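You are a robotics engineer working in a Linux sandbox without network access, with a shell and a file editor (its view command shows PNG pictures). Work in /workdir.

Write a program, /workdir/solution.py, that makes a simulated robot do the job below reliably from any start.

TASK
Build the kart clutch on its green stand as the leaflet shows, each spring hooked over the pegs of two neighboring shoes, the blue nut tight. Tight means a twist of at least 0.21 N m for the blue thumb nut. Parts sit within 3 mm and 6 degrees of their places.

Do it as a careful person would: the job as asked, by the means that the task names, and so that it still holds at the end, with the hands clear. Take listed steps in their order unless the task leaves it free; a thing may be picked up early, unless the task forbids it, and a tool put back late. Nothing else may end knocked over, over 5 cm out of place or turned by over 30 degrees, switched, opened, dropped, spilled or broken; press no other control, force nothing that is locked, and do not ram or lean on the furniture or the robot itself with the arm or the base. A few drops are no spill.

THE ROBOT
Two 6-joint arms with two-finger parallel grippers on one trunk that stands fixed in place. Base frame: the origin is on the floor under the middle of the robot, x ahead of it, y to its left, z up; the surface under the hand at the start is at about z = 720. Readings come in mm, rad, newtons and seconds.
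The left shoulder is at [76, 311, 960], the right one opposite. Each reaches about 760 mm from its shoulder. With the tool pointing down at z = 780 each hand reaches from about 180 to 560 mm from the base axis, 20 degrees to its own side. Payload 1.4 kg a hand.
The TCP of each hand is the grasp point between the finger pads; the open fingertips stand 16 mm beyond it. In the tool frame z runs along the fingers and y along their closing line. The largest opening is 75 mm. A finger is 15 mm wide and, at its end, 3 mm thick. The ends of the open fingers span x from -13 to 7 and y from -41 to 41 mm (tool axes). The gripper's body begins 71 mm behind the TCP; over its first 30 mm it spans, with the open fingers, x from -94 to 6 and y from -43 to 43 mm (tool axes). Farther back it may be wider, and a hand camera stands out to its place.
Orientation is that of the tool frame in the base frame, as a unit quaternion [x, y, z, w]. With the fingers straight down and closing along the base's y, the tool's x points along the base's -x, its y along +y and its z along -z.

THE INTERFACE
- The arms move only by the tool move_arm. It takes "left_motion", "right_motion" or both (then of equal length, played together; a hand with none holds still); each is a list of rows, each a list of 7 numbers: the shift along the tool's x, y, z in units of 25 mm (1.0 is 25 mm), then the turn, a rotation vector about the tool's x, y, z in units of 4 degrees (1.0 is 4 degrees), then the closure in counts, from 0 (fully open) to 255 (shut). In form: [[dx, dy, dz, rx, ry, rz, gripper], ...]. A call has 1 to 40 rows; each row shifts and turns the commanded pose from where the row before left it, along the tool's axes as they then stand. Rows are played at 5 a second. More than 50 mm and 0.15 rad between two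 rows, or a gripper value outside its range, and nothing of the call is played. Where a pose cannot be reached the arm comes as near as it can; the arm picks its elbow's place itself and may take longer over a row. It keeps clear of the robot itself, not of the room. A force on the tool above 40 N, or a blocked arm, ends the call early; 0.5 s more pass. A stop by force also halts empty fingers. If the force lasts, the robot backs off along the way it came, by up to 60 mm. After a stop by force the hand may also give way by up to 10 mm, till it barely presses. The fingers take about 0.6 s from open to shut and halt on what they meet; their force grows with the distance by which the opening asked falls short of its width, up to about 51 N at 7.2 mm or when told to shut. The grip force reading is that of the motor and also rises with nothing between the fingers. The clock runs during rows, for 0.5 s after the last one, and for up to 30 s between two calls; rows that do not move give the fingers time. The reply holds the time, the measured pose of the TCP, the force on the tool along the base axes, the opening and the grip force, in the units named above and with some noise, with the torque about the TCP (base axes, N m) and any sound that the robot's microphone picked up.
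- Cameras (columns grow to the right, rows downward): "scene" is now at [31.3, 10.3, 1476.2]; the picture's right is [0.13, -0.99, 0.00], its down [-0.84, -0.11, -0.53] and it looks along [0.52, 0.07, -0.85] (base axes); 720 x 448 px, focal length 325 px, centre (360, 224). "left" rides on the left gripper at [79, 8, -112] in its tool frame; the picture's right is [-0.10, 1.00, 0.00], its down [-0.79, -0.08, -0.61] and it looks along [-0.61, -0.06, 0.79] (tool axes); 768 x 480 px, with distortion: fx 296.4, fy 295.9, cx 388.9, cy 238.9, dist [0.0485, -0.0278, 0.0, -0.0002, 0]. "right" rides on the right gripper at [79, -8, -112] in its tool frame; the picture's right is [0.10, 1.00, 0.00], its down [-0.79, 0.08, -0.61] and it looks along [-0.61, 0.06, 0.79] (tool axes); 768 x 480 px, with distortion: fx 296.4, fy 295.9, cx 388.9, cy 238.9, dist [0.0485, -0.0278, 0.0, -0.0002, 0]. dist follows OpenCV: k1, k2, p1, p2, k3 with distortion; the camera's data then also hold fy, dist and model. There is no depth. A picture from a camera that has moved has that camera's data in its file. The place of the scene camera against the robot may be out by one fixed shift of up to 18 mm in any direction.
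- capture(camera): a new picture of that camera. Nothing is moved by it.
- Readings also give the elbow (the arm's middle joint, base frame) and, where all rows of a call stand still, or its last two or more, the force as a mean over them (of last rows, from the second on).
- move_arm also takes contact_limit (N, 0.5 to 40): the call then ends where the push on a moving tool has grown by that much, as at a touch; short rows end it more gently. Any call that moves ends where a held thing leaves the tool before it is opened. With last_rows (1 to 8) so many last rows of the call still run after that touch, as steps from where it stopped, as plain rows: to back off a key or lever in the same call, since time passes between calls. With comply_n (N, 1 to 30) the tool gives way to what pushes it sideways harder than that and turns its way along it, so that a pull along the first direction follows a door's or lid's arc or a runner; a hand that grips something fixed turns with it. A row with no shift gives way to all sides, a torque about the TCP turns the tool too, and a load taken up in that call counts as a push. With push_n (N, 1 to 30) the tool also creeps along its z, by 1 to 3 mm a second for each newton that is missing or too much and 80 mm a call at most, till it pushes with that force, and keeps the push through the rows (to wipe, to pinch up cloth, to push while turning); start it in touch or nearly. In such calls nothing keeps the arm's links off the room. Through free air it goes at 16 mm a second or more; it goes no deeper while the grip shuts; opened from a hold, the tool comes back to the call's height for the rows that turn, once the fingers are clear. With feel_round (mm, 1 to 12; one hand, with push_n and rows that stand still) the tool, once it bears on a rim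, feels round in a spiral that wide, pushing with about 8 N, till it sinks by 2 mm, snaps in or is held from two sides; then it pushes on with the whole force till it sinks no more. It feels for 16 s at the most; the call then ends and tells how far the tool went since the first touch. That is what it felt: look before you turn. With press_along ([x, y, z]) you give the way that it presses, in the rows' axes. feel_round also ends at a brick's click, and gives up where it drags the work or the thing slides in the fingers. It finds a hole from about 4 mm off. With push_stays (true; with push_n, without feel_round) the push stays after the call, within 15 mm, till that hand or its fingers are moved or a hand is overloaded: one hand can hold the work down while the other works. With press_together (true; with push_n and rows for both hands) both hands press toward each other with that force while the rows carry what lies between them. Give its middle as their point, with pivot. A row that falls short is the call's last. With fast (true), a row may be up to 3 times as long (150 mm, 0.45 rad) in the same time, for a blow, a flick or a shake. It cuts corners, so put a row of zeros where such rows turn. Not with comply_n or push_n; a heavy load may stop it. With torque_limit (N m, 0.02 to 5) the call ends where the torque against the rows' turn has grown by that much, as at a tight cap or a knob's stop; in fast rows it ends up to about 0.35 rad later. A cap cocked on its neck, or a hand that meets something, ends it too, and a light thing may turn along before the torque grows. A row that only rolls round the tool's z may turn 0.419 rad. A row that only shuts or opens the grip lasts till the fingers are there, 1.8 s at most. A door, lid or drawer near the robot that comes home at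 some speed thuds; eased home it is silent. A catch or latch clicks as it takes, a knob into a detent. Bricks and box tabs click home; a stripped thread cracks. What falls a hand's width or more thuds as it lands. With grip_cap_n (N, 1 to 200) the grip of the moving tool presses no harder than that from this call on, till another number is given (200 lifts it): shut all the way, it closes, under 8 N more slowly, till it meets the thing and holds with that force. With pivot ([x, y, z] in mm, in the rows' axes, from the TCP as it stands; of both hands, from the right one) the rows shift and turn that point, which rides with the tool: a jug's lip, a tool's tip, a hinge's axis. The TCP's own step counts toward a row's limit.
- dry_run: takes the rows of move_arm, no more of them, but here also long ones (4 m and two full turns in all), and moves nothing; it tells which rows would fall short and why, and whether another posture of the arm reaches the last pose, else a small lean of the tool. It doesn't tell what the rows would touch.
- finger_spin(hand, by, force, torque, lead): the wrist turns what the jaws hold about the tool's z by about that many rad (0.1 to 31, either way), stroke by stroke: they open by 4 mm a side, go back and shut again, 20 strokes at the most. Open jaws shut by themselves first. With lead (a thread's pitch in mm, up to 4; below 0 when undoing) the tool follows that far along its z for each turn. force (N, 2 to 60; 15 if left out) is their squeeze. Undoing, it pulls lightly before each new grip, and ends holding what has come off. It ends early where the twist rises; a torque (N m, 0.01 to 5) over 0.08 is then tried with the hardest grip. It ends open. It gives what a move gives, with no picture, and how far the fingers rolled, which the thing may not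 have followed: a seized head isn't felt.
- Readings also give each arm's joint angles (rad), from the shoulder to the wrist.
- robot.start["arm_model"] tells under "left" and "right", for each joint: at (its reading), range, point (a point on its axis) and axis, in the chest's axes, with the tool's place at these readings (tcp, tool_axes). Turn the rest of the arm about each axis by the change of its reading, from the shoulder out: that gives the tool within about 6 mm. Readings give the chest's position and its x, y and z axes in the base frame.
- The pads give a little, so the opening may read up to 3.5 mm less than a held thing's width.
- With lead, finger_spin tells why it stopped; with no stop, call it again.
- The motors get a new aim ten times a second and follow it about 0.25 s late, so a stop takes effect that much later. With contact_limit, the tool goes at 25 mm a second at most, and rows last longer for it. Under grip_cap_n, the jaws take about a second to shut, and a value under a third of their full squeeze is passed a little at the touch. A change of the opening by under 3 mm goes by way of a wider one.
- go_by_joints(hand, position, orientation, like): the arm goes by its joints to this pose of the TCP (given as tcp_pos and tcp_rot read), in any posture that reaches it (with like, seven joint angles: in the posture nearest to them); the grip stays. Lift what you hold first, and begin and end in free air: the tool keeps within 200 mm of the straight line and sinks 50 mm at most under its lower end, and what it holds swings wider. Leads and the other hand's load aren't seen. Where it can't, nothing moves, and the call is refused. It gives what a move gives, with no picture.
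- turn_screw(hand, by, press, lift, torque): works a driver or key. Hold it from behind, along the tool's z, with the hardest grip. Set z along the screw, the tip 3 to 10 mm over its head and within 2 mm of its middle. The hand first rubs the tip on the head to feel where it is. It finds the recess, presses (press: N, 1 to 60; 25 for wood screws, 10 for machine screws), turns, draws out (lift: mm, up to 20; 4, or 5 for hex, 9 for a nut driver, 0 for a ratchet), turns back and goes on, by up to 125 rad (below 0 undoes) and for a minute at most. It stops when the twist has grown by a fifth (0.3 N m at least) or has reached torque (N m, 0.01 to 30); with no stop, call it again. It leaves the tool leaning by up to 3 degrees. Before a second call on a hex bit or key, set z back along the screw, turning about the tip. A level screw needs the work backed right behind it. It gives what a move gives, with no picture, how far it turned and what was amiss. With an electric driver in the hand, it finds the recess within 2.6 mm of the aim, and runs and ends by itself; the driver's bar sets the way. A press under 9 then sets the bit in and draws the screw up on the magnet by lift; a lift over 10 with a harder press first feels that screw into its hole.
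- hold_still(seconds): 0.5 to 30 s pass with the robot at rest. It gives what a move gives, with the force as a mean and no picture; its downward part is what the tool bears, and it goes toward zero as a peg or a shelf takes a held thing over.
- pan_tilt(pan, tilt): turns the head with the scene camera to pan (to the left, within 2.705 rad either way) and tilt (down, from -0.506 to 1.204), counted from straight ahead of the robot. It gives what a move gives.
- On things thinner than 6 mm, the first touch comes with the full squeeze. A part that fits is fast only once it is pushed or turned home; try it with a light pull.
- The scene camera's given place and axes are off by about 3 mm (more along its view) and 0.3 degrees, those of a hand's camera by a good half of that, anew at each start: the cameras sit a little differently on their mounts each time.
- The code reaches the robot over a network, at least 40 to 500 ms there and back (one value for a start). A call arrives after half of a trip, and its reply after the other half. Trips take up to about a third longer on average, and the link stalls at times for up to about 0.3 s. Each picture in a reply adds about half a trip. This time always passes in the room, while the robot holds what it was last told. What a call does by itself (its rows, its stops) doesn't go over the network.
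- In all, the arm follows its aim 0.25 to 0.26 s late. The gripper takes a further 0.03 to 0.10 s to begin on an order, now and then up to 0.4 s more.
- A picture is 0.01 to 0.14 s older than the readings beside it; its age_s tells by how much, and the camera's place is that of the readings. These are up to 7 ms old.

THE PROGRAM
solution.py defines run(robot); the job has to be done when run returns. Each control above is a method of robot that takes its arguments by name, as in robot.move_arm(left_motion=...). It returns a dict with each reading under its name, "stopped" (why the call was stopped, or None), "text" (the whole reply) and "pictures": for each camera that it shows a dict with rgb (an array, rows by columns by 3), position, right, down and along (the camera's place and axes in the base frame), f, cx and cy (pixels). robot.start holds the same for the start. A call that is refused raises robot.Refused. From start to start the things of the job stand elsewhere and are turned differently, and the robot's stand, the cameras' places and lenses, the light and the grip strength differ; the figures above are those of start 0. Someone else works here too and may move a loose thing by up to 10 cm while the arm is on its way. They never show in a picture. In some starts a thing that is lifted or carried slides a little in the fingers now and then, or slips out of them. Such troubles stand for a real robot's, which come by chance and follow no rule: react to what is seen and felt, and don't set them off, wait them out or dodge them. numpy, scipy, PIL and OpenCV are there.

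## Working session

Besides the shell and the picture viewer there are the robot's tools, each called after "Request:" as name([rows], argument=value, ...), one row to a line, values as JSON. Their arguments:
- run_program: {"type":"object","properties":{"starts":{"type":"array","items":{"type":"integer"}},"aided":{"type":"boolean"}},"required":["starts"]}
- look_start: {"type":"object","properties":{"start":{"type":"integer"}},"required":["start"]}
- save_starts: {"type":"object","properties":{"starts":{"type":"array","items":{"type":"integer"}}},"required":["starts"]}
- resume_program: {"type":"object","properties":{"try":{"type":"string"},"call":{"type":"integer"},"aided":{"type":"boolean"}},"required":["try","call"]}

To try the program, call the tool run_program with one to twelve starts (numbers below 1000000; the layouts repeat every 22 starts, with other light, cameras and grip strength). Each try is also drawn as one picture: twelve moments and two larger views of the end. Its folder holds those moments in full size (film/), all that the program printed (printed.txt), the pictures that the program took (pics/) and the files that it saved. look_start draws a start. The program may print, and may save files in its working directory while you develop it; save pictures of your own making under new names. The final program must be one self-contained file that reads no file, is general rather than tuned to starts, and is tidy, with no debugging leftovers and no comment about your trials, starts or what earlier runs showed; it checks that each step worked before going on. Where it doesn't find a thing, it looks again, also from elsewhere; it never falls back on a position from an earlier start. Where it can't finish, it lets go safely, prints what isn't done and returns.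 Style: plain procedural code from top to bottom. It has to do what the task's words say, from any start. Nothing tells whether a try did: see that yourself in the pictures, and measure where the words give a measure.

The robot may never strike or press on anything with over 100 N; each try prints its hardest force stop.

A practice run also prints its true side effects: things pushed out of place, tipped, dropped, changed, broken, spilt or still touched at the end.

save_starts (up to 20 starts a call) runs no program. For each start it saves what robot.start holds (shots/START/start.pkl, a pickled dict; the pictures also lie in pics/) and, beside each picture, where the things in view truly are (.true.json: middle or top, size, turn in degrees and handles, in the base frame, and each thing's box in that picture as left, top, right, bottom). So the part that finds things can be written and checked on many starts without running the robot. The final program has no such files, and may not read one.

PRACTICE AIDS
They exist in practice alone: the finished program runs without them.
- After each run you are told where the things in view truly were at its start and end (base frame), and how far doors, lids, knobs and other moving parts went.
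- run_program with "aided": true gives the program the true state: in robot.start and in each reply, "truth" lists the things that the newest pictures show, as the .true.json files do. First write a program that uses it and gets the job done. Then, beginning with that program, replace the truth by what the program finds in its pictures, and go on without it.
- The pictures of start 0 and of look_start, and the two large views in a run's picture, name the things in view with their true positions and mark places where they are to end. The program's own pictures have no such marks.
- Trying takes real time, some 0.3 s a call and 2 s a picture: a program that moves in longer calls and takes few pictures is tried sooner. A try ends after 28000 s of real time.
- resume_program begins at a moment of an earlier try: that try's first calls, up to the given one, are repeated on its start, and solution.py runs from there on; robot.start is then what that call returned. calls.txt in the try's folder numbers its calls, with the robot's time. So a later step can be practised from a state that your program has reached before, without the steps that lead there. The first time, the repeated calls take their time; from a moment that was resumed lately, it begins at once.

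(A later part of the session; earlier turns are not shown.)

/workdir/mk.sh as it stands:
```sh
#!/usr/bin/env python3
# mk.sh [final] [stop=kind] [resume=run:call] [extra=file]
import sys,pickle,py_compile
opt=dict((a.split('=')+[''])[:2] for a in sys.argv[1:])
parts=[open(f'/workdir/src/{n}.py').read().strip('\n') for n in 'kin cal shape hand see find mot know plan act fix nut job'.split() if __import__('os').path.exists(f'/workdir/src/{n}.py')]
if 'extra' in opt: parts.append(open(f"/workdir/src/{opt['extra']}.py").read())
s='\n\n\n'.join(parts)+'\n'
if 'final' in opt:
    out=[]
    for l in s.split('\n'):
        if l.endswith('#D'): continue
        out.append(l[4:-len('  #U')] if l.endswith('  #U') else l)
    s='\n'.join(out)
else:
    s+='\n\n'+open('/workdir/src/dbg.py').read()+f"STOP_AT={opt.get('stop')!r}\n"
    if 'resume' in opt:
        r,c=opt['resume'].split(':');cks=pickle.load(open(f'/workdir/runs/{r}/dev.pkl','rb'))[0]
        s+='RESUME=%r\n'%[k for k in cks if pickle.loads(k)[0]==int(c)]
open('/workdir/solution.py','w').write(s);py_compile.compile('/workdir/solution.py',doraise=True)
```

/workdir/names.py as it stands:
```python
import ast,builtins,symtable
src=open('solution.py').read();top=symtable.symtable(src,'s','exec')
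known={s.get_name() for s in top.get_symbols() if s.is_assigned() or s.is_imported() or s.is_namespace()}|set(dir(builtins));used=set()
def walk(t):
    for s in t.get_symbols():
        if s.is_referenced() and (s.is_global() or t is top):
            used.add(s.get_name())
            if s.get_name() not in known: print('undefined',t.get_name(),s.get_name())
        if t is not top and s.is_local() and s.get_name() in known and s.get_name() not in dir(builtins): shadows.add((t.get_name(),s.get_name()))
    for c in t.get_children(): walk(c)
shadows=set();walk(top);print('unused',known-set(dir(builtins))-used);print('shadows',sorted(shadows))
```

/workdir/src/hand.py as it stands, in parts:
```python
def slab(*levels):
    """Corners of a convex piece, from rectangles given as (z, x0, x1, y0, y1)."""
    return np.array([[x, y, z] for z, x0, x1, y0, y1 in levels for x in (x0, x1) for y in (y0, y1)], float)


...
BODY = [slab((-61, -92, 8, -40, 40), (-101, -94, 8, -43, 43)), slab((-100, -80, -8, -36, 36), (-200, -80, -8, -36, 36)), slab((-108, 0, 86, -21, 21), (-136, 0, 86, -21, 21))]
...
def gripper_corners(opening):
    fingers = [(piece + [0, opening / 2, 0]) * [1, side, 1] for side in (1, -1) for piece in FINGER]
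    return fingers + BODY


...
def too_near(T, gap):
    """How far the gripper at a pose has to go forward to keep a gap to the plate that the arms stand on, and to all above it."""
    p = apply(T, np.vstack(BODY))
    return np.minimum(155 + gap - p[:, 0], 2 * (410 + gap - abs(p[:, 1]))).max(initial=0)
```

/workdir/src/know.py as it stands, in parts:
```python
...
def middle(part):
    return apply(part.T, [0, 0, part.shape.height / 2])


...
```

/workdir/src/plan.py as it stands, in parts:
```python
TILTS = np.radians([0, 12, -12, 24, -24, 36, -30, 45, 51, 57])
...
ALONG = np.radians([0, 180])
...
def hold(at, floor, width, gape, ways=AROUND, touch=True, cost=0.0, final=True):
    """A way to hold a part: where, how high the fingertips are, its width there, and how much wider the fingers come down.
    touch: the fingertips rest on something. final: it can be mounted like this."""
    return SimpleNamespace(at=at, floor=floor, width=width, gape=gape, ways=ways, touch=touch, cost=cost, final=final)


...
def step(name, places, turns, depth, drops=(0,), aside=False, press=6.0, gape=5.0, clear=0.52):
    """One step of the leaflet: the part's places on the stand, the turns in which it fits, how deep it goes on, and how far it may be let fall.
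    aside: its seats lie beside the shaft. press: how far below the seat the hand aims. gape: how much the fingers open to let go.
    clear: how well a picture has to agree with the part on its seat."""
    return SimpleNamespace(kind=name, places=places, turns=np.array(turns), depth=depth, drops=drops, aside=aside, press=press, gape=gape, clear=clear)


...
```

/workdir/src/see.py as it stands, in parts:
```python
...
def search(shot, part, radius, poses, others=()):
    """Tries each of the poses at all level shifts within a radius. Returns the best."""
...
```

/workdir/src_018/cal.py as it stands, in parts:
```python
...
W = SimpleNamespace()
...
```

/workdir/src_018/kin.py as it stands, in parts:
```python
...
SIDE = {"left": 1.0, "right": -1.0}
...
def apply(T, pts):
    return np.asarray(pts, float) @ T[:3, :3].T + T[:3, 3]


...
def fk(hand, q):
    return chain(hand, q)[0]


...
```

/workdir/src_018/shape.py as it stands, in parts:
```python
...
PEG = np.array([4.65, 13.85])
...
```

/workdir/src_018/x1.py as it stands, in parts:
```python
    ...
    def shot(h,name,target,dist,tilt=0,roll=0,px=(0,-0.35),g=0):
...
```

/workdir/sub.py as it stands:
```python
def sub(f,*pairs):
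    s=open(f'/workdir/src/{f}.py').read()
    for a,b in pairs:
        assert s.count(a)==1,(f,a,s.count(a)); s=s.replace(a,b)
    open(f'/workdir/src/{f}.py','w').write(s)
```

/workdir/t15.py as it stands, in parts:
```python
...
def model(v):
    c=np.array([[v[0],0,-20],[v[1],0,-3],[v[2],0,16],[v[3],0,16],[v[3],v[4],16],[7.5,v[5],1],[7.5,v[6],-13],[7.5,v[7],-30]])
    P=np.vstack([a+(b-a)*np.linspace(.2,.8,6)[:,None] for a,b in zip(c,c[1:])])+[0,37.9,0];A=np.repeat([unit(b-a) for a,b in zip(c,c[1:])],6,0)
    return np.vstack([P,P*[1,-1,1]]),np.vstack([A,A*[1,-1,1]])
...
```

```bash
cd /workdir && cat > e.py <<'EOF'
from sub import sub
sub('hand',('slab((-108, 0, 86, -21, 21), (-136, 0, 86, -21, 21))','slab((-108, 0, 94, -21, 21), (-136, 0, 98, -21, 21))'))
sub('plan',
('touch=True, cost=0.0, final=True):','touch=True, cost=0.0, final=True, steepest=1.0):'),
('''final: it can be mounted like this."""''','''final: it can be mounted like this. steepest: how far the hand may lean."""'''),
('touch=touch, cost=cost, final=final)','touch=touch, cost=cost, final=final, steepest=steepest)'),
('[hold((PEG[0], 0), 16, 30.4, 10, ALONG), hold((0, 0), 3,','[hold((PEG[0], 0), 16, 30.4, 10, ALONG, steepest=0.9), hold((0, 0), 3,'),
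('itertools.product(TILTS, SIDE, grip.ways) if grip.final','itertools.product(TILTS[TILTS < grip.steepest], SIDE, grip.ways) if grip.final'),
('(too_near(T, 13) or too_near(fk(hand, q - W.model[hand][:6]), 26))','(too_near(T, 8 + 2 * spare) or too_near(fk(hand, q - W.model[hand][:6]), 20 + 2 * spare))'))
sub('know',
('''                agree *= 0.7
''','''                agree *= 0.7
            if any(other.sure and other.kind == part.kind and np.linalg.norm(middle(other) - middle(found)) < 6 for other in others):
                continue
'''))
sub('fix',
('''            if after[2] < max(depth - 5.5, 1.3):
                return True
            if after[2] > depth - 2.5:
                break
        misses.append(after if np.linalg.norm(after[:2] - before[:2]) < 3.5 else np.r_[before[:2], after[2]])
''','''            if not on <= after[2] <= depth - 2.5:
                break
        if after[2] >= on:
            misses.append(after if np.linalg.norm(after[:2] - before[:2]) < 3.5 else np.r_[before[:2], after[2]])
        elif plan.step.kind != "spring" or np.linalg.norm(after[:2] - aside) < 3:
            return True
'''),
('''    hand, depth, misses = plan.hand, plan.step.depth, []
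    for k in range(30):''','''    hand, depth, misses = plan.hand, plan.step.depth, []
    on = max(depth - 5.5, 1.3)
    for k in range(30):'''))
EOF
python3 e.py; grep -n "too_near" src/*.py | cut -c1-160
```

```text
src/act.py:24:    pushes = np.array([too_near(fk(hand, angles(hand, P)), 36) for P in poses])
src/hand.py:29:def too_near(T, gap):
src/plan.py:54:        if room < 0.04 * spare or not rise and T[0, 3] < 400 and (too_near(T, 8 + 2 * spare) or too_near(fk(hand, q - W.model[hand][:6]), 20 + 2 
```

```bash
cd /workdir && sed -i 's/too_near(T, 8 + 2 \* spare)/too_near(T, 9 + 4 * spare)/; s/20 + 2 \* spare))/22 + 4 * spare))/' src/plan.py && python3 t74.py 2>&1 | awk 'NF>2' | cut -c1-200; ./mk.sh; python3 names.py | head -1; cat t76.py | head -30
```

```text
0 16 shoe(203,-167) c6 t51 w3; shoe(670,49) c5 t51 w3
8 16 shoe(631,-45) c5 t45 w3; shoe(726,-184) c6 t57 w3
10 16 spring(601,-314) c5 t24 w46
13 16 spring(596,-252) c5 t24 w46
14 16 shoe(761,-312) c8 t57 w3
15 16 shoe(636,38) c5 t45 w3
16 16 shoe(682,-82) c5 t51 w3; spring(610,-246) c6 t24 w46
17 16 shoe(673,-238) c5 t36 w3; spring(577,-378) c5 t24 w46; spring(626,-387) c6 t36 w46
19 16 shoe(611,24) c5 t36 w3; shoe(663,-47) c5 t51 w3
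undefined restore RESUME
exec(open('fake.py').read())
measure_stand=lambda s:None
DEV.truth=[{'name':'clutch shoe','centre':[500,60,775],'yaw':3}]
r=at('018_start33',lambda:len(mounted('spring'))==4);r.width=25.6
straighten(*SQUARING['spring'])
final_truth()
r=at('018_start33',lambda:len(mounted('spring'))==3 and any(a.held and a.direct for a in W.arm.values()));r.width=7.1
measure_held=lambda *a,**k:False
try: advance(STEP['spring'])
except Setback as e: print(e)
r=at('018_start25',lambda:any(a.held and a.held.kind=='nut' for a in W.arm.values()));r.width=31.8
h=[h for h in SIDE if W.arm[h].held][0];plan=mounting(h,W.arm[h].hold,W.arm[h].grasp,open_seats(STEP['nut']));approach(plan);release(plan,8)
m=r.move_arm
def mv(**k): r.twist+=0.012; return m(**k)
r.move_arm=mv
try: tighten()
except Setback as e: print(e)
```

```bash
cd /workdir && cat > e.py <<'EOF'
from sub import sub
sub('hand',('''slab((-100, -80, -8, -36, 36), (-200, -80, -8, -36, 36)), slab((-108, 0, 94, -21, 21), (-136, 0, 98, -21, 21))]''',
'''slab((-100, -80, -8, -36, 36), (-200, -80, -8, -36, 36)),
        slab((-108, 0, 86, -21, 21), (-136, 0, 86, -21, 21)), slab((-108, 86, 94, -21, 21), (-136, 86, 98, -21, 21))]'''),
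('p = apply(T, np.vstack(BODY))','p = apply(T, np.vstack(BODY[:3]))'))
sub('see',('gripper_corners(shot.opening)[:-2]','gripper_corners(shot.opening)[:5]'))
EOF
python3 e.py; grep -n "gripper_corners\|BODY" src/*.py | cut -c1-130; python3 t74.py 2>&1 | awk 'NF>2' | cut -c1-200; ./mk.sh; python3 names.py | head -1; python3 t76.py 2>&1 | tail -12 | cut -c1-160
```

```text
src/act.py:11:    points = np.vstack(gripper_corners(75) + ([apply(inv(arm.grasp), arm.held.shape.tops * [1, 1, 0])] if arm.held e
src/e3.py:13:        T=pose(tool_axes(az,tilt),[hi,y,z]);P=apply(T,np.vstack(gripper_corners(75)));P=P[P[:,2]<900]
src/hand.py:9:BODY = [slab((-61, -92, 8, -40, 40), (-101, -94, 8, -43, 43)), slab((-100, -80, -8, -36, 36), (-200, -80, -8, -36, 3
src/hand.py:11:FACES = [np.unique(ConvexHull(piece).equations.round(6), axis=0) for piece in FINGER + BODY]
src/hand.py:14:def gripper_corners(opening):
src/hand.py:16:    return fingers + BODY
src/hand.py:21:    gap = apply(T, np.vstack(gripper_corners(opening)))[:, 2].min() - TABLE
src/hand.py:32:    p = apply(T, np.vstack(BODY[:3]))
src/see.py:33:        for piece in gripper_corners(shot.opening)[:5]:
0 16 shoe(670,49) c5 t51 w3
8 16 shoe(631,-45) c5 t45 w3; shoe(726,-184) c6 t57 w3
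10 16 spring(601,-314) c5 t24 w46
13 16 spring(596,-252) c5 t24 w46
14 16 shoe(761,-312) c8 t57 w3
15 16 shoe(636,38) c5 t45 w3
16 16 shoe(682,-82) c5 t51 w3; spring(610,-246) c6 t24 w46
17 16 shoe(673,-238) c5 t36 w3; spring(577,-378) c5 t24 w46; spring(626,-387) c6 t36 w46
19 16 shoe(611,24) c5 t36 w3; shoe(663,-47) c5 t51 w3
undefined restore RESUME
 252   stroke went 2.05 [0, 0, 1.468000000000001] 31.8 [] []
 265   stroke went 2.05 [0, 0, 1.5400000000000011] 31.8 [] []
 278   stroke went 2.05 [0, 0, 1.6120000000000012] 31.8 [] []
 291   stroke went 2.05 [0, 0, 1.6840000000000013] 31.8 [] []
 304   stroke went 2.05 [0, 0, 1.7560000000000013] 31.8 [] []
 316   stroke went 2.05 [0, 0, 1.8280000000000014] 31.8 [] []
 329   stroke went 2.05 [0, 0, 1.9000000000000015] 31.8 [] []
 342   stroke went 2.05 [0, 0, 1.9720000000000015] 31.8 [] []
 355   stroke went 2.05 [0, 0, 2.0440000000000014] 31.8 [] []
 368   stroke went 2.05 [0, 0, 2.1160000000000014] 31.8 [] []
 380   stroke went 2.05 [0, 0, 2.1880000000000015] 31.8 [] []
the nut is not tight on its seat
```

Request:
run_program(starts=[13,40,61,67,74,80,75,78,81,85,71,73], aided=true)

```text
start 13: the program ran to its end; ended at 2336 s after 894 calls; force stops 0; side effects: none; picture: runs/022_start13/film.png
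truly, at the start (base frame, mm): black spacer middle [489.0, -16.0, 724.0], turned 158.0 degrees; drive plate middle [419.0, 241.0, 729.0], turned -174.0 degrees; clutch shoe middle [303.0, 18.0, 732.0], turned 129.0 degrees; red spring middle [446.0, -249.0, 735.0], turned -91.0 degrees; clutch shoe middle [407.0, -385.0, 732.0], turned -93.0 degrees; brass weight middle [687.0, 98.0, 732.0], turned -6.0 degrees; red spring middle [496.0, -250.0, 735.0], turned -91.0 degrees; clutch shoe middle [382.0, -145.0, 732.0], turned -106.0 degrees; brass weight middle [302.0, -161.0, 732.0], turned 2.0 degrees; red spring middle [546.0, -251.0, 735.0], turned -91.0 degrees; clutch shoe middle [616.0, 140.0, 732.0], turned 133.0 degrees; brass weight middle [655.0, 27.0, 732.0], turned 11.0 degrees; red spring middle [596.0, -252.0, 735.0], turned -91.0 degrees; bronze bush middle [377.0, 415.0, 740.0], turned -10.0 degrees; gold grease guard middle [620.0, 441.0, 725.0], turned 69.0 degrees; clutch drum middle [564.0, 278.0, 745.0], turned -88.0 degrees
truly, at the end (base frame, mm): drive plate middle [460.0, 100.0, 767.0], turned -93.0 degrees; bronze bush middle [460.0, 100.0, 795.0], turned -59.0 degrees; gold grease guard middle [460.0, 99.0, 793.0], turned 22.0 degrees; clutch drum middle [460.0, 100.0, 789.0], turned -110.0 degrees; thrust washer middle [461.0, 100.0, 816.0], turned -39.0 degrees; blue thumb nut middle [460.0, 100.0, 825.0], turned 57.0 degrees
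The clutch is built and the nut is tight.

start 40: the program ran to its end; ended at 2309 s after 935 calls; force stops 0; side effects: none; picture: runs/022_start40/film.png
truly, at the start (base frame, mm): black spacer middle [212.0, 283.0, 724.0], turned -146.0 degrees; drive plate middle [384.0, 234.0, 729.0], turned -146.0 degrees; clutch shoe middle [600.0, -63.0, 732.0], turned 167.0 degrees; brass weight middle [229.0, -245.0, 732.0], turned -162.0 degrees; red spring middle [426.0, -236.0, 735.0], turned -96.0 degrees; clutch shoe middle [428.0, -105.0, 732.0], turned -10.0 degrees; brass weight middle [698.0, -185.0, 732.0], turned 122.0 degrees; red spring middle [476.0, -241.0, 735.0], turned -96.0 degrees; clutch shoe middle [557.0, 34.0, 732.0], turned -58.0 degrees; brass weight middle [456.0, -46.0, 732.0], turned 35.0 degrees; red spring middle [525.0, -246.0, 735.0], turned -96.0 degrees; clutch shoe middle [541.0, -394.0, 732.0], turned -165.0 degrees; brass weight middle [338.0, 2.0, 732.0], turned -62.0 degrees; red spring middle [575.0, -251.0, 735.0], turned -96.0 degrees; bronze bush middle [732.0, 421.0, 740.0], turned -97.0 degrees; gold grease guard middle [321.0, 467.0, 725.0], turned 128.0 degrees
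truly, at the end (base frame, mm): drive plate middle [460.0, 100.0, 767.0], turned -93.0 degrees; bronze bush middle [460.0, 100.0, 795.0], turned -144.0 degrees; gold grease guard middle [460.0, 100.0, 793.0], turned 65.0 degrees; clutch drum middle [460.0, 100.0, 789.0], turned -140.0 degrees; thrust washer middle [460.0, 100.0, 816.0], turned -58.0 degrees; blue thumb nut middle [460.0, 100.0, 825.0], turned -87.0 degrees
The clutch is built and the nut is tight.

start 61: the program ran to its end; ended at 2712 s after 1128 calls; force stops 0; side effects: none; picture: runs/022_start61/film.png
truly, at the start (base frame, mm): black spacer middle [438.0, 403.0, 724.0], turned -156.0 degrees; drive plate middle [675.0, -13.0, 729.0], turned -7.0 degrees; clutch shoe middle [517.0, -180.0, 732.0], turned -19.0 degrees; red spring middle [479.0, -360.0, 735.0], turned -100.0 degrees; clutch shoe middle [673.0, -238.0, 732.0], turned 128.0 degrees; red spring middle [528.0, -369.0, 735.0], turned -100.0 degrees; clutch shoe middle [288.0, -219.0, 732.0], turned 153.0 degrees; brass weight middle [499.0, -276.0, 725.0], turned 169.0 degrees; red spring middle [577.0, -378.0, 735.0], turned -100.0 degrees; clutch shoe middle [506.0, -535.0, 732.0], turned 163.0 degrees; red spring middle [626.0, -387.0, 735.0], turned -100.0 degrees; bronze bush middle [550.0, 272.0, 740.0], turned 171.0 degrees; gold grease guard middle [630.0, 197.0, 725.0], turned -1.0 degrees; clutch drum middle [466.0, 78.0, 745.0], turned -35.0 degrees; thrust washer middle [544.0, -421.0, 733.0], turned -100.0 degrees; blue thumb nut middle [414.0, 264.0, 728.0], turned 20.0 degrees
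truly, at the end (base frame, mm): drive plate middle [510.0, -50.0, 767.0], turned -91.0 degrees; bronze bush middle [510.0, -50.0, 795.0], turned 138.0 degrees; gold grease guard middle [511.0, -50.0, 793.0], turned -47.0 degrees; clutch drum middle [511.0, -50.0, 789.0], turned 161.0 degrees; thrust washer middle [510.0, -51.0, 816.0], turned -59.0 degrees; blue thumb nut middle [510.0, -50.0, 826.0], turned -76.0 degrees
The clutch is built and the nut is tight.

start 67: the program ran to its end; ended at 2142 s after 854 calls; force stops 1, the hardest at 40 N; side effects: none; picture: runs/022_start67/film.png
truly, at the start (base frame, mm): black spacer middle [481.0, 612.0, 724.0], turned 101.0 degrees; drive plate middle [563.0, 324.0, 729.0], turned 25.0 degrees; clutch shoe middle [518.0, -308.0, 732.0], turned 53.0 degrees; brass weight middle [361.0, 86.0, 732.0], turned 114.0 degrees; red spring middle [435.0, -167.0, 735.0], turned -97.0 degrees; clutch shoe middle [320.0, -154.0, 732.0], turned 0.0 degrees; brass weight middle [390.0, -186.0, 725.0], turned 82.0 degrees; red spring middle [484.0, -173.0, 735.0], turned -97.0 degrees; clutch shoe middle [414.0, 1.0, 732.0], turned -7.0 degrees; brass weight middle [601.0, -232.0, 736.0], turned -168.0 degrees; red spring middle [534.0, -179.0, 735.0], turned -97.0 degrees; clutch shoe middle [521.0, -1.0, 732.0], turned -84.0 degrees; brass weight middle [695.0, -248.0, 732.0], turned -94.0 degrees; red spring middle [583.0, -185.0, 735.0], turned -97.0 degrees; bronze bush middle [282.0, 535.0, 740.0], turned -161.0 degrees; gold grease guard middle [498.0, 461.0, 725.0], turned 81.0 degrees
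truly, at the end (base frame, mm): drive plate middle [460.0, 150.0, 767.0], turned -92.0 degrees; bronze bush middle [460.0, 150.0, 795.0], turned 132.0 degrees; clutch drum middle [460.0, 151.0, 789.0], turned -154.0 degrees; thrust washer middle [461.0, 150.0, 816.0], turned -62.0 degrees; blue thumb nut middle [460.0, 150.0, 825.0], turned -24.0 degrees
The clutch is built and the nut is tight.

start 74: the program ran to its end; ended at 2367 s after 875 calls; force stops 0; side effects: none; picture: runs/022_start74/film.png
truly, at the start (base frame, mm): black spacer middle [466.0, 275.0, 724.0], turned -160.0 degrees; drive plate middle [342.0, 151.0, 729.0], turned -151.0 degrees; clutch shoe middle [586.0, 37.0, 732.0], turned 113.0 degrees; brass weight middle [439.0, 26.0, 732.0], turned 111.0 degrees; red spring middle [409.0, -254.0, 735.0], turned -74.0 degrees; clutch shoe middle [633.0, 113.0, 732.0], turned 116.0 degrees; brass weight middle [446.0, -295.0, 736.0], turned -141.0 degrees; red spring middle [457.0, -240.0, 735.0], turned -74.0 degrees; clutch shoe middle [631.0, -45.0, 732.0], turned -88.0 degrees; brass weight middle [619.0, 185.0, 732.0], turned 105.0 degrees; red spring middle [505.0, -226.0, 735.0], turned -74.0 degrees; clutch shoe middle [726.0, -184.0, 732.0], turned 157.0 degrees; brass weight middle [488.0, 31.0, 732.0], turned -75.0 degrees; red spring middle [553.0, -212.0, 735.0], turned -74.0 degrees; bronze bush middle [529.0, 300.0, 740.0], turned -80.0 degrees; gold grease guard middle [463.0, 453.0, 725.0], turned -32.0 degrees
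truly, at the end (base frame, mm): drive plate middle [510.0, 150.0, 767.0], turned -93.0 degrees; clutch drum middle [510.0, 150.0, 789.0], turned -140.0 degrees; thrust washer middle [510.0, 150.0, 816.0], turned -21.0 degrees; blue thumb nut middle [510.0, 150.0, 826.0], turned 179.0 degrees
The clutch is built and the nut is tight.

start 80: the program ran to its end; ended at 2234 s after 884 calls; force stops 0; side effects: none; picture: runs/022_start80/film.png
truly, at the start (base frame, mm): black spacer middle [476.0, 109.0, 724.0], turned 142.0 degrees; drive plate middle [330.0, 251.0, 729.0], turned -66.0 degrees; clutch shoe middle [349.0, -195.0, 732.0], turned 153.0 degrees; brass weight middle [569.0, -286.0, 732.0], turned 112.0 degrees; red spring middle [325.0, -385.0, 735.0], turned -85.0 degrees; clutch shoe middle [542.0, -227.0, 732.0], turned 21.0 degrees; brass weight middle [628.0, -107.0, 732.0], turned 22.0 degrees; red spring middle [374.0, -381.0, 735.0], turned -85.0 degrees; clutch shoe middle [585.0, 72.0, 732.0], turned 43.0 degrees; brass weight middle [528.0, -156.0, 732.0], turned 18.0 degrees; red spring middle [424.0, -377.0, 735.0], turned -85.0 degrees; clutch shoe middle [761.0, -312.0, 732.0], turned -24.0 degrees; brass weight middle [405.0, -245.0, 732.0], turned -31.0 degrees; red spring middle [474.0, -372.0, 735.0], turned -85.0 degrees; bronze bush middle [329.0, 42.0, 740.0], turned 177.0 degrees; gold grease guard middle [585.0, 364.0, 725.0], turned 138.0 degrees
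truly, at the end (base frame, mm): drive plate middle [460.0, 0.0, 767.0], turned -90.0 degrees; bronze bush middle [460.0, 0.0, 795.0], turned -171.0 degrees; gold grease guard middle [461.0, 0.0, 793.0], turned 90.0 degrees; clutch drum middle [461.0, 0.0, 789.0], turned -35.0 degrees; thrust washer middle [460.0, -1.0, 816.0], turned -37.0 degrees; blue thumb nut middle [460.0, 0.0, 825.0], turned -140.0 degrees; parts board middle [401.0, -378.0, 727.0], turned -85.0 degrees
The clutch is built and the nut is tight.

start 75: the program ran to its end; ended at 1837 s after 792 calls; force stops 0; side effects: none; picture: runs/022_start75/film.png
truly, at the start (base frame, mm): black spacer middle [316.0, 32.0, 724.0], turned 10.0 degrees; drive plate middle [466.0, 211.0, 729.0], turned -76.0 degrees; clutch shoe middle [296.0, -192.0, 732.0], turned 88.0 degrees; brass weight middle [502.0, -225.0, 732.0], turned -75.0 degrees; red spring middle [415.0, -345.0, 735.0], turned -90.0 degrees; clutch shoe middle [573.0, -201.0, 732.0], turned -40.0 degrees; brass weight middle [600.0, -256.0, 732.0], turned -97.0 degrees; red spring middle [465.0, -345.0, 735.0], turned -90.0 degrees; clutch shoe middle [589.0, 65.0, 732.0], turned 108.0 degrees; brass weight middle [391.0, -138.0, 732.0], turned -88.0 degrees; red spring middle [515.0, -345.0, 735.0], turned -90.0 degrees; clutch shoe middle [591.0, -89.0, 732.0], turned 107.0 degrees; red spring middle [565.0, -345.0, 735.0], turned -90.0 degrees; bronze bush middle [563.0, 125.0, 740.0], turned 75.0 degrees; gold grease guard middle [482.0, 463.0, 725.0], turned -146.0 degrees; clutch drum middle [625.0, 278.0, 745.0], turned 49.0 degrees
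truly, at the end (base frame, mm): drive plate middle [460.0, 0.0, 767.0], turned -90.0 degrees; bronze bush middle [460.0, 0.0, 795.0], turned 78.0 degrees; gold grease guard middle [460.0, 0.0, 793.0], turned 140.0 degrees; clutch drum middle [461.0, 0.0, 789.0], turned 2.0 degrees; thrust washer middle [461.0, 0.0, 816.0], turned -30.0 degrees; blue thumb nut middle [460.0, 0.0, 826.0], turned 3.0 degrees; parts board middle [490.0, -345.0, 727.0], turned -90.0 degrees
The clutch is built and the nut is tight.

start 78: the program ran to its end; ended at 1874 s after 834 calls; force stops 0; side effects: none; picture: runs/022_start78/film.png
truly, at the start (base frame, mm): black spacer middle [377.0, 243.0, 724.0], turned 159.0 degrees; drive plate middle [390.0, 393.0, 729.0], turned -41.0 degrees; clutch shoe middle [245.0, 70.0, 732.0], turned 145.0 degrees; brass weight middle [437.0, 37.0, 732.0], turned 33.0 degrees; red spring middle [415.0, -195.0, 735.0], turned -90.0 degrees; clutch shoe middle [327.0, 102.0, 732.0], turned 46.0 degrees; brass weight middle [445.0, -81.0, 732.0], turned -123.0 degrees; red spring middle [465.0, -195.0, 735.0], turned -90.0 degrees; clutch shoe middle [565.0, -11.0, 732.0], turned 38.0 degrees; brass weight middle [677.0, -15.0, 732.0], turned 92.0 degrees; red spring middle [515.0, -195.0, 735.0], turned -90.0 degrees; clutch shoe middle [388.0, -331.0, 732.0], turned 26.0 degrees; brass weight middle [324.0, -126.0, 732.0], turned 30.0 degrees; red spring middle [565.0, -195.0, 735.0], turned -90.0 degrees; bronze bush middle [230.0, 136.0, 740.0], turned 13.0 degrees; gold grease guard middle [624.0, 332.0, 725.0], turned -13.0 degrees
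truly, at the end (base frame, mm): drive plate middle [460.0, 150.0, 767.0], turned -93.0 degrees; bronze bush middle [460.0, 150.0, 795.0], turned 69.0 degrees; gold grease guard middle [461.0, 150.0, 793.0], turned -31.0 degrees; clutch drum middle [460.0, 150.0, 789.0], turned -123.0 degrees; thrust washer middle [459.0, 150.0, 816.0], turned -35.0 degrees; blue thumb nut middle [460.0, 150.0, 825.0], turned 88.0 degrees
The clutch is built and the nut is tight.

start 81: the program ran to its end; ended at 1977 s after 841 calls; force stops 0; side effects: none; picture: runs/022_start81/film.png
truly, at the start (base frame, mm): black spacer middle [434.0, 276.0, 724.0], turned -115.0 degrees; drive plate middle [303.0, 109.0, 729.0], turned -81.0 degrees; clutch shoe middle [372.0, -9.0, 732.0], turned -50.0 degrees; brass weight middle [284.0, -103.0, 732.0], turned -134.0 degrees; red spring middle [428.0, -237.0, 735.0], turned -93.0 degrees; clutch shoe middle [665.0, -107.0, 732.0], turned -143.0 degrees; brass weight middle [406.0, -97.0, 732.0], turned 35.0 degrees; red spring middle [478.0, -240.0, 735.0], turned -93.0 degrees; clutch shoe middle [211.0, -239.0, 732.0], turned 4.0 degrees; brass weight middle [521.0, -377.0, 732.0], turned 85.0 degrees; red spring middle [528.0, -243.0, 735.0], turned -93.0 degrees; clutch shoe middle [636.0, 37.0, 732.0], turned 63.0 degrees; brass weight middle [749.0, -253.0, 732.0], turned -86.0 degrees; red spring middle [578.0, -245.0, 735.0], turned -93.0 degrees; bronze bush middle [233.0, 220.0, 740.0], turned -147.0 degrees; gold grease guard middle [592.0, 427.0, 725.0], turned 123.0 degrees
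truly, at the end (base frame, mm): drive plate middle [460.0, 100.0, 767.0], turned -90.0 degrees; bronze bush middle [460.0, 100.0, 795.0], turned -58.0 degrees; gold grease guard middle [461.0, 100.0, 793.0], turned 94.0 degrees; clutch drum middle [461.0, 100.0, 789.0], turned -47.0 degrees; thrust washer middle [461.0, 100.0, 816.0], turned -48.0 degrees; blue thumb nut middle [460.0, 100.0, 826.0], turned 59.0 degrees
The clutch is built and the nut is tight.

start 85: the program ran to its end; ended at 2335 s after 1027 calls; force stops 0; side effects: none; picture: runs/022_start85/film.png
truly, at the start (base frame, mm): black spacer middle [345.0, -71.0, 724.0], turned 140.0 degrees; drive plate middle [435.0, 153.0, 729.0], turned -52.0 degrees; clutch shoe middle [611.0, 24.0, 732.0], turned 86.0 degrees; brass weight middle [489.0, -159.0, 732.0], turned 108.0 degrees; red spring middle [388.0, -357.0, 735.0], turned -70.0 degrees; clutch shoe middle [317.0, -155.0, 732.0], turned 173.0 degrees; brass weight middle [658.0, -276.0, 732.0], turned -1.0 degrees; red spring middle [436.0, -340.0, 735.0], turned -70.0 degrees; clutch shoe middle [657.0, -170.0, 732.0], turned -121.0 degrees; brass weight middle [502.0, -489.0, 732.0], turned 74.0 degrees; red spring middle [483.0, -324.0, 735.0], turned -70.0 degrees; clutch shoe middle [663.0, -47.0, 732.0], turned 146.0 degrees; brass weight middle [548.0, -151.0, 732.0], turned -5.0 degrees; red spring middle [530.0, -307.0, 735.0], turned -70.0 degrees; bronze bush middle [322.0, 157.0, 740.0], turned -165.0 degrees; gold grease guard middle [468.0, 367.0, 725.0], turned -73.0 degrees
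truly, at the end (base frame, mm): drive plate middle [460.0, 0.0, 767.0], turned -92.0 degrees; gold grease guard middle [460.0, 0.0, 793.0], turned -106.0 degrees; clutch drum middle [461.0, 0.0, 789.0], turned 86.0 degrees; thrust washer middle [460.0, 0.0, 816.0], turned -18.0 degrees; blue thumb nut middle [460.0, 0.0, 825.0], turned -2.0 degrees; parts board middle [459.0, -332.0, 727.0], turned -71.0 degrees
The clutch is built and the nut is tight.

start 71: the program ran to its end; ended at 2363 s after 918 calls; force stops 0; side effects: none; picture: runs/022_start71/film.png
truly, at the start (base frame, mm): black spacer middle [424.0, 318.0, 724.0], turned -102.0 degrees; drive plate middle [295.0, 137.0, 729.0], turned -157.0 degrees; clutch shoe middle [442.0, -108.0, 732.0], turned 66.0 degrees; red spring middle [415.0, -295.0, 735.0], turned -90.0 degrees; clutch shoe middle [435.0, -446.0, 732.0], turned 164.0 degrees; brass weight middle [706.0, -368.0, 732.0], turned -20.0 degrees; red spring middle [465.0, -295.0, 735.0], turned -90.0 degrees; clutch shoe middle [580.0, -98.0, 732.0], turned 109.0 degrees; brass weight middle [619.0, -21.0, 732.0], turned 38.0 degrees; red spring middle [515.0, -295.0, 735.0], turned -90.0 degrees; clutch shoe middle [246.0, -241.0, 732.0], turned -148.0 degrees; brass weight middle [376.0, -119.0, 732.0], turned 139.0 degrees; red spring middle [565.0, -295.0, 735.0], turned -90.0 degrees; bronze bush middle [545.0, 1.0, 740.0], turned 87.0 degrees; gold grease guard middle [267.0, 340.0, 725.0], turned -109.0 degrees; clutch drum middle [610.0, 178.0, 745.0], turned -137.0 degrees
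truly, at the end (base frame, mm): drive plate middle [460.0, 50.0, 767.0], turned -91.0 degrees; bronze bush middle [460.0, 50.0, 795.0], turned 98.0 degrees; gold grease guard middle [460.0, 51.0, 793.0], turned 173.0 degrees; clutch drum middle [460.0, 50.0, 789.0], turned -168.0 degrees; thrust washer middle [460.0, 50.0, 816.0], turned -50.0 degrees; blue thumb nut middle [460.0, 50.0, 826.0], turned -39.0 degrees
The clutch is built and the nut is tight.

start 73: the program ran to its end; ended at 2194 s after 895 calls; force stops 0; side effects: none; picture: runs/022_start73/film.png
truly, at the start (base frame, mm): black spacer middle [366.0, 376.0, 724.0], turned 78.0 degrees; drive plate middle [516.0, -73.0, 729.0], turned -6.0 degrees; clutch shoe middle [638.0, -199.0, 732.0], turned -68.0 degrees; brass weight middle [703.0, -37.0, 732.0], turned 66.0 degrees; red spring middle [406.0, -250.0, 735.0], turned -90.0 degrees; clutch shoe middle [358.0, -135.0, 732.0], turned -169.0 degrees; red spring middle [456.0, -251.0, 735.0], turned -90.0 degrees; clutch shoe middle [470.0, -407.0, 732.0], turned 54.0 degrees; brass weight middle [521.0, -159.0, 732.0], turned 39.0 degrees; red spring middle [506.0, -251.0, 735.0], turned -90.0 degrees; clutch shoe middle [551.0, 119.0, 732.0], turned -174.0 degrees; brass weight middle [440.0, -70.0, 732.0], turned -28.0 degrees; red spring middle [556.0, -251.0, 735.0], turned -90.0 degrees; bronze bush middle [352.0, 63.0, 740.0], turned -113.0 degrees; gold grease guard middle [437.0, 273.0, 725.0], turned -60.0 degrees; clutch drum middle [648.0, 84.0, 745.0], turned -12.0 degrees
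truly, at the end (base frame, mm): drive plate middle [460.0, 100.0, 767.0], turned -92.0 degrees; bronze bush middle [460.0, 100.0, 795.0], turned -103.0 degrees; clutch drum middle [460.0, 100.0, 789.0], turned 69.0 degrees; thrust washer middle [460.0, 100.0, 816.0], turned -53.0 degrees; blue thumb nut middle [460.0, 100.0, 825.0], turned -21.0 degrees
The clutch is built and the nut is tight.
```

```bash
cd /workdir; cat > t84.py <<'EOF'
import re,glob,sys
for f in sorted(glob.glob(sys.argv[1]+'/log.txt')):
    L=open(f).read().split('\n'); print('==',f[5:-8],L[-2])
    s=[re.sub(r'SETBACK the |STOP ','',l)[:70].strip() for l in L if re.search('SETBACK|WIDER|HEARD|STOP',l) and 'torque grew' not in l]
    if s: print('  ',' ; '.join(s))
    st=[(l.split()[3],'S' if 'torque grew' in L[i-1] else '',re.search(r'\[\s*\S+\s*,\s*\S+\s*,\s*(\S+)\]',l)[1]) for i,l in enumerate(L) if 'stroke went' in l]
    print('   strokes',len(st),' '.join(a+b for a,b,c in st[-4:]),'pecks',sum('peck' in l for l in L),'relays',sum(' relay' in l for l in L),'straighten',sum(' straighten' in l for l in L))
    T=[l for l in L if 'TRUTH' in l]
    for l in [x for x in T if x.count('spring')>=3 and 'guard' not in x][-1:]+[x for x in T[-2:] if 'shoe' in x or 'spring' in x]:
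        print('   ',' '.join(re.findall(r'(?:plate \S+ \S+ \S+|shoe r\d+|spring r\d+) (?:a\S+ z\d+ )?y-?\d+',l)).replace('shoe ','|').replace('spring ','/').replace(' z55','').replace(' z63',''))
EOF
python3 t84.py 'runs/022*' | cut -c1-330
```

```text
== 022_start13 2335 end, cpu 261
   strokes 20 2.06 2.03 0.13S 0.36S pecks 46 relays 10 straighten 3
    plate (-0 0 47) y1 |r33 a0 y1 |r33 a0 y1 |r33 a0 y1 |r33 a0 y2 /r38 a45 y46 /r38 a47 y46 /r38 a47 y46 /r39 a46 y45
    plate (-0 0 47) y-3 |r33 a-4 y-1 |r33 a-4 y-2 |r33 a-4 y-2 |r33 a-4 y-3 /r38 a42 y43 /r38 a43 y42 /r38 a43 y43 /r40 a43 y41
    plate (-0 0 47) y-3 |r33 a-4 y-1 |r33 a-4 y-2 |r33 a-4 y-2 |r33 a-4 y-3 /r38 a42 y43 /r38 a43 y42 /r38 a43 y43 /r40 a43 y41
== 022_start40 2308 end, cpu 243
   1172 spring is not where it was
   strokes 21 2.05 0.12S 1.89S 0.24S pecks 34 relays 13 straighten 2
    plate (-0 0 47) y1 |r33 a-0 y-0 |r33 a2 y-0 |r33 a2 y1 |r33 a2 y1 /r38 a47 y47 /r39 a46 y46 /r39 a46 y46 /r39 a46 y46
    plate (0 0 47) y-3 |r33 a-3 y-4 |r33 a-3 y-4 |r33 a-3 y-4 |r33 a-3 y-4 /r39 a42 y41 /r39 a42 y42 /r39 a42 y42
    plate (0 0 47) y-3 |r33 a-3 y-4 |r33 a-3 y-4 |r33 a-3 y-4 |r33 a-3 y-4 /r39 a42 y41 /r39 a42 y42 /r39 a42 y42
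== 022_start61 2712 end, cpu 336
   1265 right stopped in row 27 (right hand): the held thing left the too ; 1265 spring slipped out of the fingers ; 1358 spring has not gone home ; 1365 spring is not where it was ; 1685 spring does not go on
   strokes 26 1.53 1.52 0.89S 0.27S pecks 64 relays 12 straighten 5
    plate (0 0 47) y1 |r33 a1 y-2 |r33 a1 y-3 |r33 a1 y1 |r34 a1 y1 /r37 a46 y47 /r39 a46 y48 /r40 a47 y45 /r42 a47 z64 y54
    plate (0 0 47) y0 |r33 a-1 y-2 |r33 a-1 y1 |r33 a1 y-3 |r34 a1 y0 /r38 a44 y46 /r38 a46 y45 /r39 a45 y48 /r42 a45 y53
    plate (0 0 47) y0 |r33 a-1 y-2 |r33 a-1 y1 |r33 a1 y-3 |r34 a1 y0 /r38 a44 y46 /r38 a46 y45 /r39 a45 y48 /r42 a45 y53
== 022_start67 2141 end, cpu 238
   867 right stopped in row 6 (right hand): the force on the tool passed ; 1451 guard is not where it was
   strokes 20 2.06 2.02 0.05S 0.14S pecks 33 relays 9 straighten 2
    plate (0 0 47) y1 |r33 a2 y0 |r33 a2 y0 |r33 a2 y0 |r33 a2 y1 /r38 a45 y47 /r38 a47 y46 /r39 a46 y46 /r39 a46 y47
    plate (0 0 47) y-2 |r33 a-2 y-2 |r33 a-2 y-2 |r33 a-2 y-3 |r33 a-2 y-3
    plate (0 0 47) y-2 |r33 a-2 y-2 |r33 a-2 y-2 |r33 a-2 y-3 |r33 a-2 y-3
== 022_start71 2363 end, cpu 251
   strokes 26 1.54 1.53 0.31S 0.43S pecks 42 relays 9 straighten 2
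    plate (0 -0 47) y2 |r33 a2 y0 |r33 a2 y0 |r33 a2 y1 |r33 a2 y2 /r38 a45 y47 /r38 a47 y46 /r38 a47 y46 /r39 a46 y46
    plate (-0 0 47) y-2 |r33 a-1 y-3 |r33 a-1 y-4 |r33 a-1 y-4 |r33 a-3 y-2 /r37 a43 y43 /r38 a42 y43
    plate (-0 0 47) y-2 |r33 a-1 y-3 |r33 a-1 y-4 |r33 a-1 y-4 |r33 a-3 y-2 /r37 a43 y43 /r38 a42 y43
== 022_start73 2194 end, cpu 255
   1721 nut is not where it was
   strokes 19 2.06 2.06 1.94S 0.34S pecks 36 relays 10 straighten 4
    plate (0 0 47) y2 |r33 a2 y0 |r33 a2 y1 |r33 a2 y1 |r33 a2 y3 /r38 a47 y47 /r38 a48 y46 /r39 a44 y45 /r40 a47 y46
== 022_start74 2366 end, cpu 231
   strokes 19 2.06 2.07 1.68S 0.32S pecks 37 relays 11 straighten 2
    plate (-0 0 47) y-0 |r33 a-0 y1 |r33 a2 y-0 |r33 a2 y-0 |r34 a2 y-0 /r38 a45 y46 /r39 a46 y46 /r39 a46 y47
    plate (0 0 47) y-3 |r33 a-2 y-3 |r33 a-3 y-3 |r33 a-3 y-3 |r34 a-2 y-3 /r38 a42 y43 /r39 a44 y43
    plate (0 0 47) y-3 |r33 a-2 y-3 |r33 a-3 y-3 |r33 a-3 y-3 |r34 a-2 y-3 /r38 a42 y43 /r39 a44 y43
== 022_start75 1837 end, cpu 224
   187 plate is not where it was
   strokes 19 2.06 2.05 2.02S 0.06S pecks 47 relays 4 straighten 3
    plate (0 0 47) y1 |r33 a-0 y1 |r33 a1 y-1 |r33 a1 y1 |r34 a1 y1 /r38 a47 y46 /r38 a47 y48 /r39 a46 y46 /r40 a45 y46
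    plate (0 0 47) y-0 |r33 a-0 y-0 |r33 a-0 y-0 |r33 a-0 y-1 |r34 a-0 y-0 /r37 a46 y45 /r39 a46 y46 /r39 a46 y47 /r40 a45 y45
    plate (0 0 47) y-0 |r33 a-0 y-0 |r33 a-0 y-0 |r33 a-0 y-1 |r34 a-0 y-0 /r37 a46 y45 /r39 a46 y46 /r39 a46 y47 /r40 a45 y45
== 022_start78 1874 end, cpu 235
   strokes 19 2.06 2.06 2.00S 0.25S pecks 36 relays 9 straighten 2
    plate (0 -0 47) y-0 |r33 a-0 y-0 |r33 a-0 y-0 |r33 a-0 y-2 |r34 a-0 y-0 /r38 a45 y46 /r38 a45 y46 /r39 a46 y45 /r39 a46 y47
    plate (0 0 47) y-3 |r33 a-4 y-3 |r33 a-4 y-3 |r33 a-4 y-4 |r34 a-4 y-3 /r38 a43 y43 /r38 a43 y44 /r39 a42 y43 /r39 a44 y42
    plate (0 0 47) y-3 |r33 a-4 y-3 |r33 a-4 y-3 |r33 a-4 y-4 |r34 a-4 y-3 /r38 a43 y43 /r38 a43 y44 /r39 a42 y43 /r39 a44 y42
== 022_start80 2234 end, cpu 253
   strokes 22 1.80 1.80 1.38S 0.43S pecks 47 relays 6 straighten 5
    plate (0 0 47) y3 |r33 a3 y2 |r33 a3 y3 |r33 a3 y3 |r34 a3 y4 /r38 a48 y48 /r38 a48 y49 /r39 a48 y49 /r40 a47 y48
    plate (-0 0 47) y-0 |r33 a-0 y-0 |r33 a-0 y-1 |r33 a-0 y-1 |r34 a-2 y1 /r37 a44 y44 /r37 a44 y45 /r40 a45 y44 /r40 a45 y45
    plate (-0 0 47) y-0 |r33 a-0 y-0 |r33 a-0 y-1 |r33 a-0 y-1 |r34 a-2 y1 /r37 a44 y44 /r37 a44 y45 /r40 a45 y44 /r40 a45 y45
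== 022_start81 1977 end, cpu 241
   strokes 20 0.13S 2.06 1.65S 0.09S pecks 39 relays 9 straighten 2
    plate (0 0 47) y1 |r33 a0 y0 |r33 a0 y1 |r33 a2 y-1 |r33 a2 y2 /r38 a45 y46 /r38 a45 y46 /r40 a45 y46
    plate (-0 0 47) y0 |r33 a0 y0 |r33 a0 y0 |r33 a0 y1 |r33 a2 y-1 /r39 a44 y45 /r40 a45 y45
    plate (-0 0 47) y0 |r33 a0 y0 |r33 a0 y0 |r33 a0 y1 |r33 a2 y-1 /r39 a44 y45 /r40 a45 y45
== 022_start85 2335 end, cpu 270
   521 shoe does not go on ; 778 right stopped in row 8 (right hand): the held thing left the tool ; 778 shoe slipped out of the fingers
   strokes 22 1.80 1.80 1.76S 0.11S pecks 65 relays 9 straighten 5
    plate (0 0 47) y1 |r33 a2 y1 |r33 a2 y1 |r33 a2 y2 |r33 a2 y3 /r38 a47 y48 /r39 a48 y46 /r39 a48 y47 /r39 a48 y47
    plate (-0 0 47) y-2 |r33 a-2 y-1 |r33 a-2 y-2 |r33 a-2 y-2 |r33 a-2 y-3 /r38 a43 y44 /r38 a45 y43 /r39 a44 y42 /r39 a44 y43
    plate (-0 0 47) y-2 |r33 a-2 y-1 |r33 a-2 y-2 |r33 a-2 y-2 |r33 a-2 y-3 /r38 a43 y44 /r38 a45 y43 /r39 a44 y42 /r39 a44 y43
```

```bash
cd /workdir && python3 - <<'EOF'
import re,glob
for f in sorted(glob.glob('runs/021*/log.txt')):
    rows=[]
    for l in open(f):
        m=re.search(r'turn (\S+) went (\S+) twist (\S+)',l)
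        if m: rows.append((float(m[1]),float(m[2]),float(m[3])))
    cum=0;out=[];last=0
    for a,w,t in rows:
        if w<last: cum+=last-0.05
        last=w; out.append((cum+w,t))
    if out: print(f[5:16],' '.join('%.1f:%.2f'%(a-out[-1][0],t) for a,t in out if a>out[-1][0]-4.6))
EOF
for r in 13 67 75 81 40; do echo $r; grep -E "stroke went" runs/022_start$r/log.txt | tail -5 | cut -c1-150; done
```

```text
021_start10 -4.4:0.07 -3.7:0.10 -3.1:0.08 -2.3:0.08 -1.7:0.25 -1.2:0.22 -0.6:0.37 -0.3:0.49 -0.2:0.57 -0.1:0.55 0.0:0.64
021_start16 -4.2:0.12 -3.6:0.14 -2.9:0.12 -2.4:0.14 -1.7:0.18 -1.1:0.23 -0.6:0.38 -0.4:0.43 -0.2:0.51 -0.1:0.57 0.0:0.64
021_start22 -4.4:0.09 -3.7:0.09 -3.0:0.13 -2.3:0.12 -1.7:0.19 -1.1:0.25 -0.5:0.42 -0.4:0.44 -0.2:0.53 -0.1:0.52 0.0:0.60
021_start40 -4.0:0.12 -3.3:0.13 -2.6:0.11 -2.0:0.19 -1.4:0.23 -0.8:0.33 -0.4:0.44 -0.3:0.50 -0.2:0.58 -0.1:0.58 0.0:0.60
021_start45 -4.5:0.13 -3.8:0.12 -3.2:0.12 -2.5:0.12 -1.8:0.18 -1.2:0.28 -0.7:0.38 -0.5:0.45 -0.3:0.50 -0.2:0.50 -0.1:0.59 0.0:0.63
021_start46 -4.1:0.08 -3.4:0.10 -2.7:0.12 -2.0:0.18 -1.4:0.23 -0.8:0.40 -0.6:0.43 -0.4:0.51 -0.3:0.48 -0.2:0.43 -0.1:0.59 -0.0:0.48 0.0:0.71
021_start50 -4.1:0.12 -3.4:0.10 -2.7:0.12 -2.0:0.14 -1.4:0.28 -0.9:0.37 -0.6:0.40 -0.4:0.53 -0.3:0.55 -0.2:0.37 -0.1:0.51 -0.0:0.43 0.0:0.70
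021_start55 -4.6:0.14 -3.9:0.11 -3.3:0.14 -2.5:0.11 -1.9:0.20 -1.3:0.27 -0.8:0.34 -0.5:0.49 -0.3:0.45 -0.2:0.55 -0.1:0.56 0.0:0.63
021_start58 -4.1:0.08 -3.3:0.13 -3.0:0.12 -2.3:0.19 -1.6:0.22 -1.2:0.29 -0.8:0.35 -0.5:0.49 -0.4:0.53 -0.2:0.21 -0.1:0.57 0.0:0.65
021_start61 -4.3:0.11 -3.5:0.12 -3.4:0.18 -2.8:0.14 -2.1:0.16 -1.9:0.18 -1.3:0.28 -0.8:0.31 -0.4:0.40 -0.3:0.42 -0.1:0.47 0.0:0.62
021_start8/ -4.4:0.12 -3.7:0.12 -3.0:0.12 -2.3:0.13 -1.7:0.18 -1.0:0.28 -0.6:0.39 -0.3:0.51 -0.2:0.52 -0.1:0.54 0.0:0.66
13
2225   stroke went 2.06 [-0.17, -0.22, -0.11] 30.3 [([460.0, 100.0, 827.0], -48.0)] [([460.0, 100.0, 767.0], -89.0)]
2246   stroke went 2.06 [-0.15, 0.12, -0.1] 30.4 [([460.0, 100.0, 826.0], -166.0)] [([460.0, 100.0, 767.0], -89.0)]
2270   stroke went 2.03 [-0.09, 0.16, 0.03] 30.1 [([460.0, 100.0, 826.0], 79.0)] [([460.0, 100.0, 767.0], -92.0)]
2285   stroke went 0.13 [-0.07, -0.05, -0.44] 30.2 [([460.0, 100.0, 826.0], 70.0)] [([460.0, 100.0, 767.0], -93.0)]
2299   stroke went 0.36 [0.08, 0.02, -0.11] 30.2 [([460.0, 100.0, 825.0], 57.0)] [([460.0, 100.0, 767.0], -93.0)]
67
2033   stroke went 2.05 [-0.1, 0.27, -0.1] 30.3 [([460.0, 150.0, 826.0], -142.0)] [([460.0, 150.0, 767.0], -89.0)]
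2056   stroke went 2.06 [-0.16, -0.06, -0.07] 30.5 [([460.0, 150.0, 826.0], 100.0)] [([460.0, 150.0, 767.0], -89.0)]
2078   stroke went 2.02 [-0.07, -0.06, 0.19] 30.5 [([460.0, 150.0, 826.0], -15.0)] [([460.0, 150.0, 767.0], -92.0)]
2094   stroke went 0.05 [0.06, 0.11, -0.37] 30.7 [([460.0, 150.0, 826.0], -18.0)] [([460.0, 150.0, 767.0], -92.0)]
2105   stroke went 0.14 [0.14, 0.09, -0.37] 30.6 [([460.0, 150.0, 825.0], -25.0)] [([460.0, 150.0, 767.0], -92.0)]
75
1734   stroke went 2.06 [0.19, 0.23, -0.1] 31.1 [([460.0, 0.0, 827.0], -16.0)] [([460.0, 0.0, 767.0], -89.0)]
1753   stroke went 2.06 [0.16, 0.19, -0.1] 30.9 [([460.0, 0.0, 827.0], -134.0)] [([460.0, 0.0, 767.0], -89.0)]
1771   stroke went 2.05 [0.26, 0.35, -0.07] 30.7 [([460.0, 0.0, 826.0], 109.0)] [([460.0, 0.0, 767.0], -89.0)]
1791   stroke went 2.02 [0.12, 0.0, -0.06] 29.9 [([460.0, 0.0, 826.0], 6.0)] [([460.0, 0.0, 767.0], -90.0)]
1805   stroke went 0.06 [0.21, -0.04, -0.44] 30.3 [([460.0, 0.0, 826.0], 3.0)] [([460.0, 0.0, 767.0], -90.0)]
81
1880   stroke went 2.06 [-0.07, 0.23, -0.16] 30.4 [([460.0, 100.0, 826.0], -79.0)] [([460.0, 100.0, 767.0], -89.0)]
1895   stroke went 0.13 [0.26, 0.4, -0.16] 30.2 [([460.0, 100.0, 826.0], -87.0)] [([460.0, 100.0, 767.0], -89.0)]
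1910   stroke went 2.06 [-0.04, -0.23, -0.09] 30.6 [([460.0, 100.0, 826.0], 155.0)] [([460.0, 100.0, 767.0], -89.0)]
1929   stroke went 1.65 [0.03, -0.27, -0.36] 30.4 [([460.0, 100.0, 826.0], 61.0)] [([460.0, 100.0, 767.0], -91.0)]
1943   stroke went 0.09 [0.16, 0.25, -0.52] 30.6 [([460.0, 100.0, 826.0], 56.0)] [([460.0, 100.0, 767.0], -90.0)]
40
2207   stroke went 2.06 [-0.08, 0.32, -0.11] 30.8 [([460.0, 100.0, 826.0], 146.0)] [([460.0, 100.0, 767.0], -89.0)]
2226   stroke went 2.05 [-0.16, 0.06, -0.05] 30.6 [([460.0, 100.0, 826.0], 29.0)] [([460.0, 100.0, 767.0], -89.0)]
2241   stroke went 0.12 [0.47, 0.41, -0.17] 30.6 [([460.0, 100.0, 826.0], 22.0)] [([460.0, 100.0, 767.0], -89.0)]
2259   stroke went 1.89 [0.06, -0.26, -0.15] 30.6 [([460.0, 100.0, 826.0], -85.0)] [([460.0, 100.0, 767.0], -93.0)]
2274   stroke went 0.24 [0.06, 0.01, -0.11] 30.2 [([460.0, 100.0, 825.0], -87.0)] [([460.0, 100.0, 767.0], -93.0)]
```

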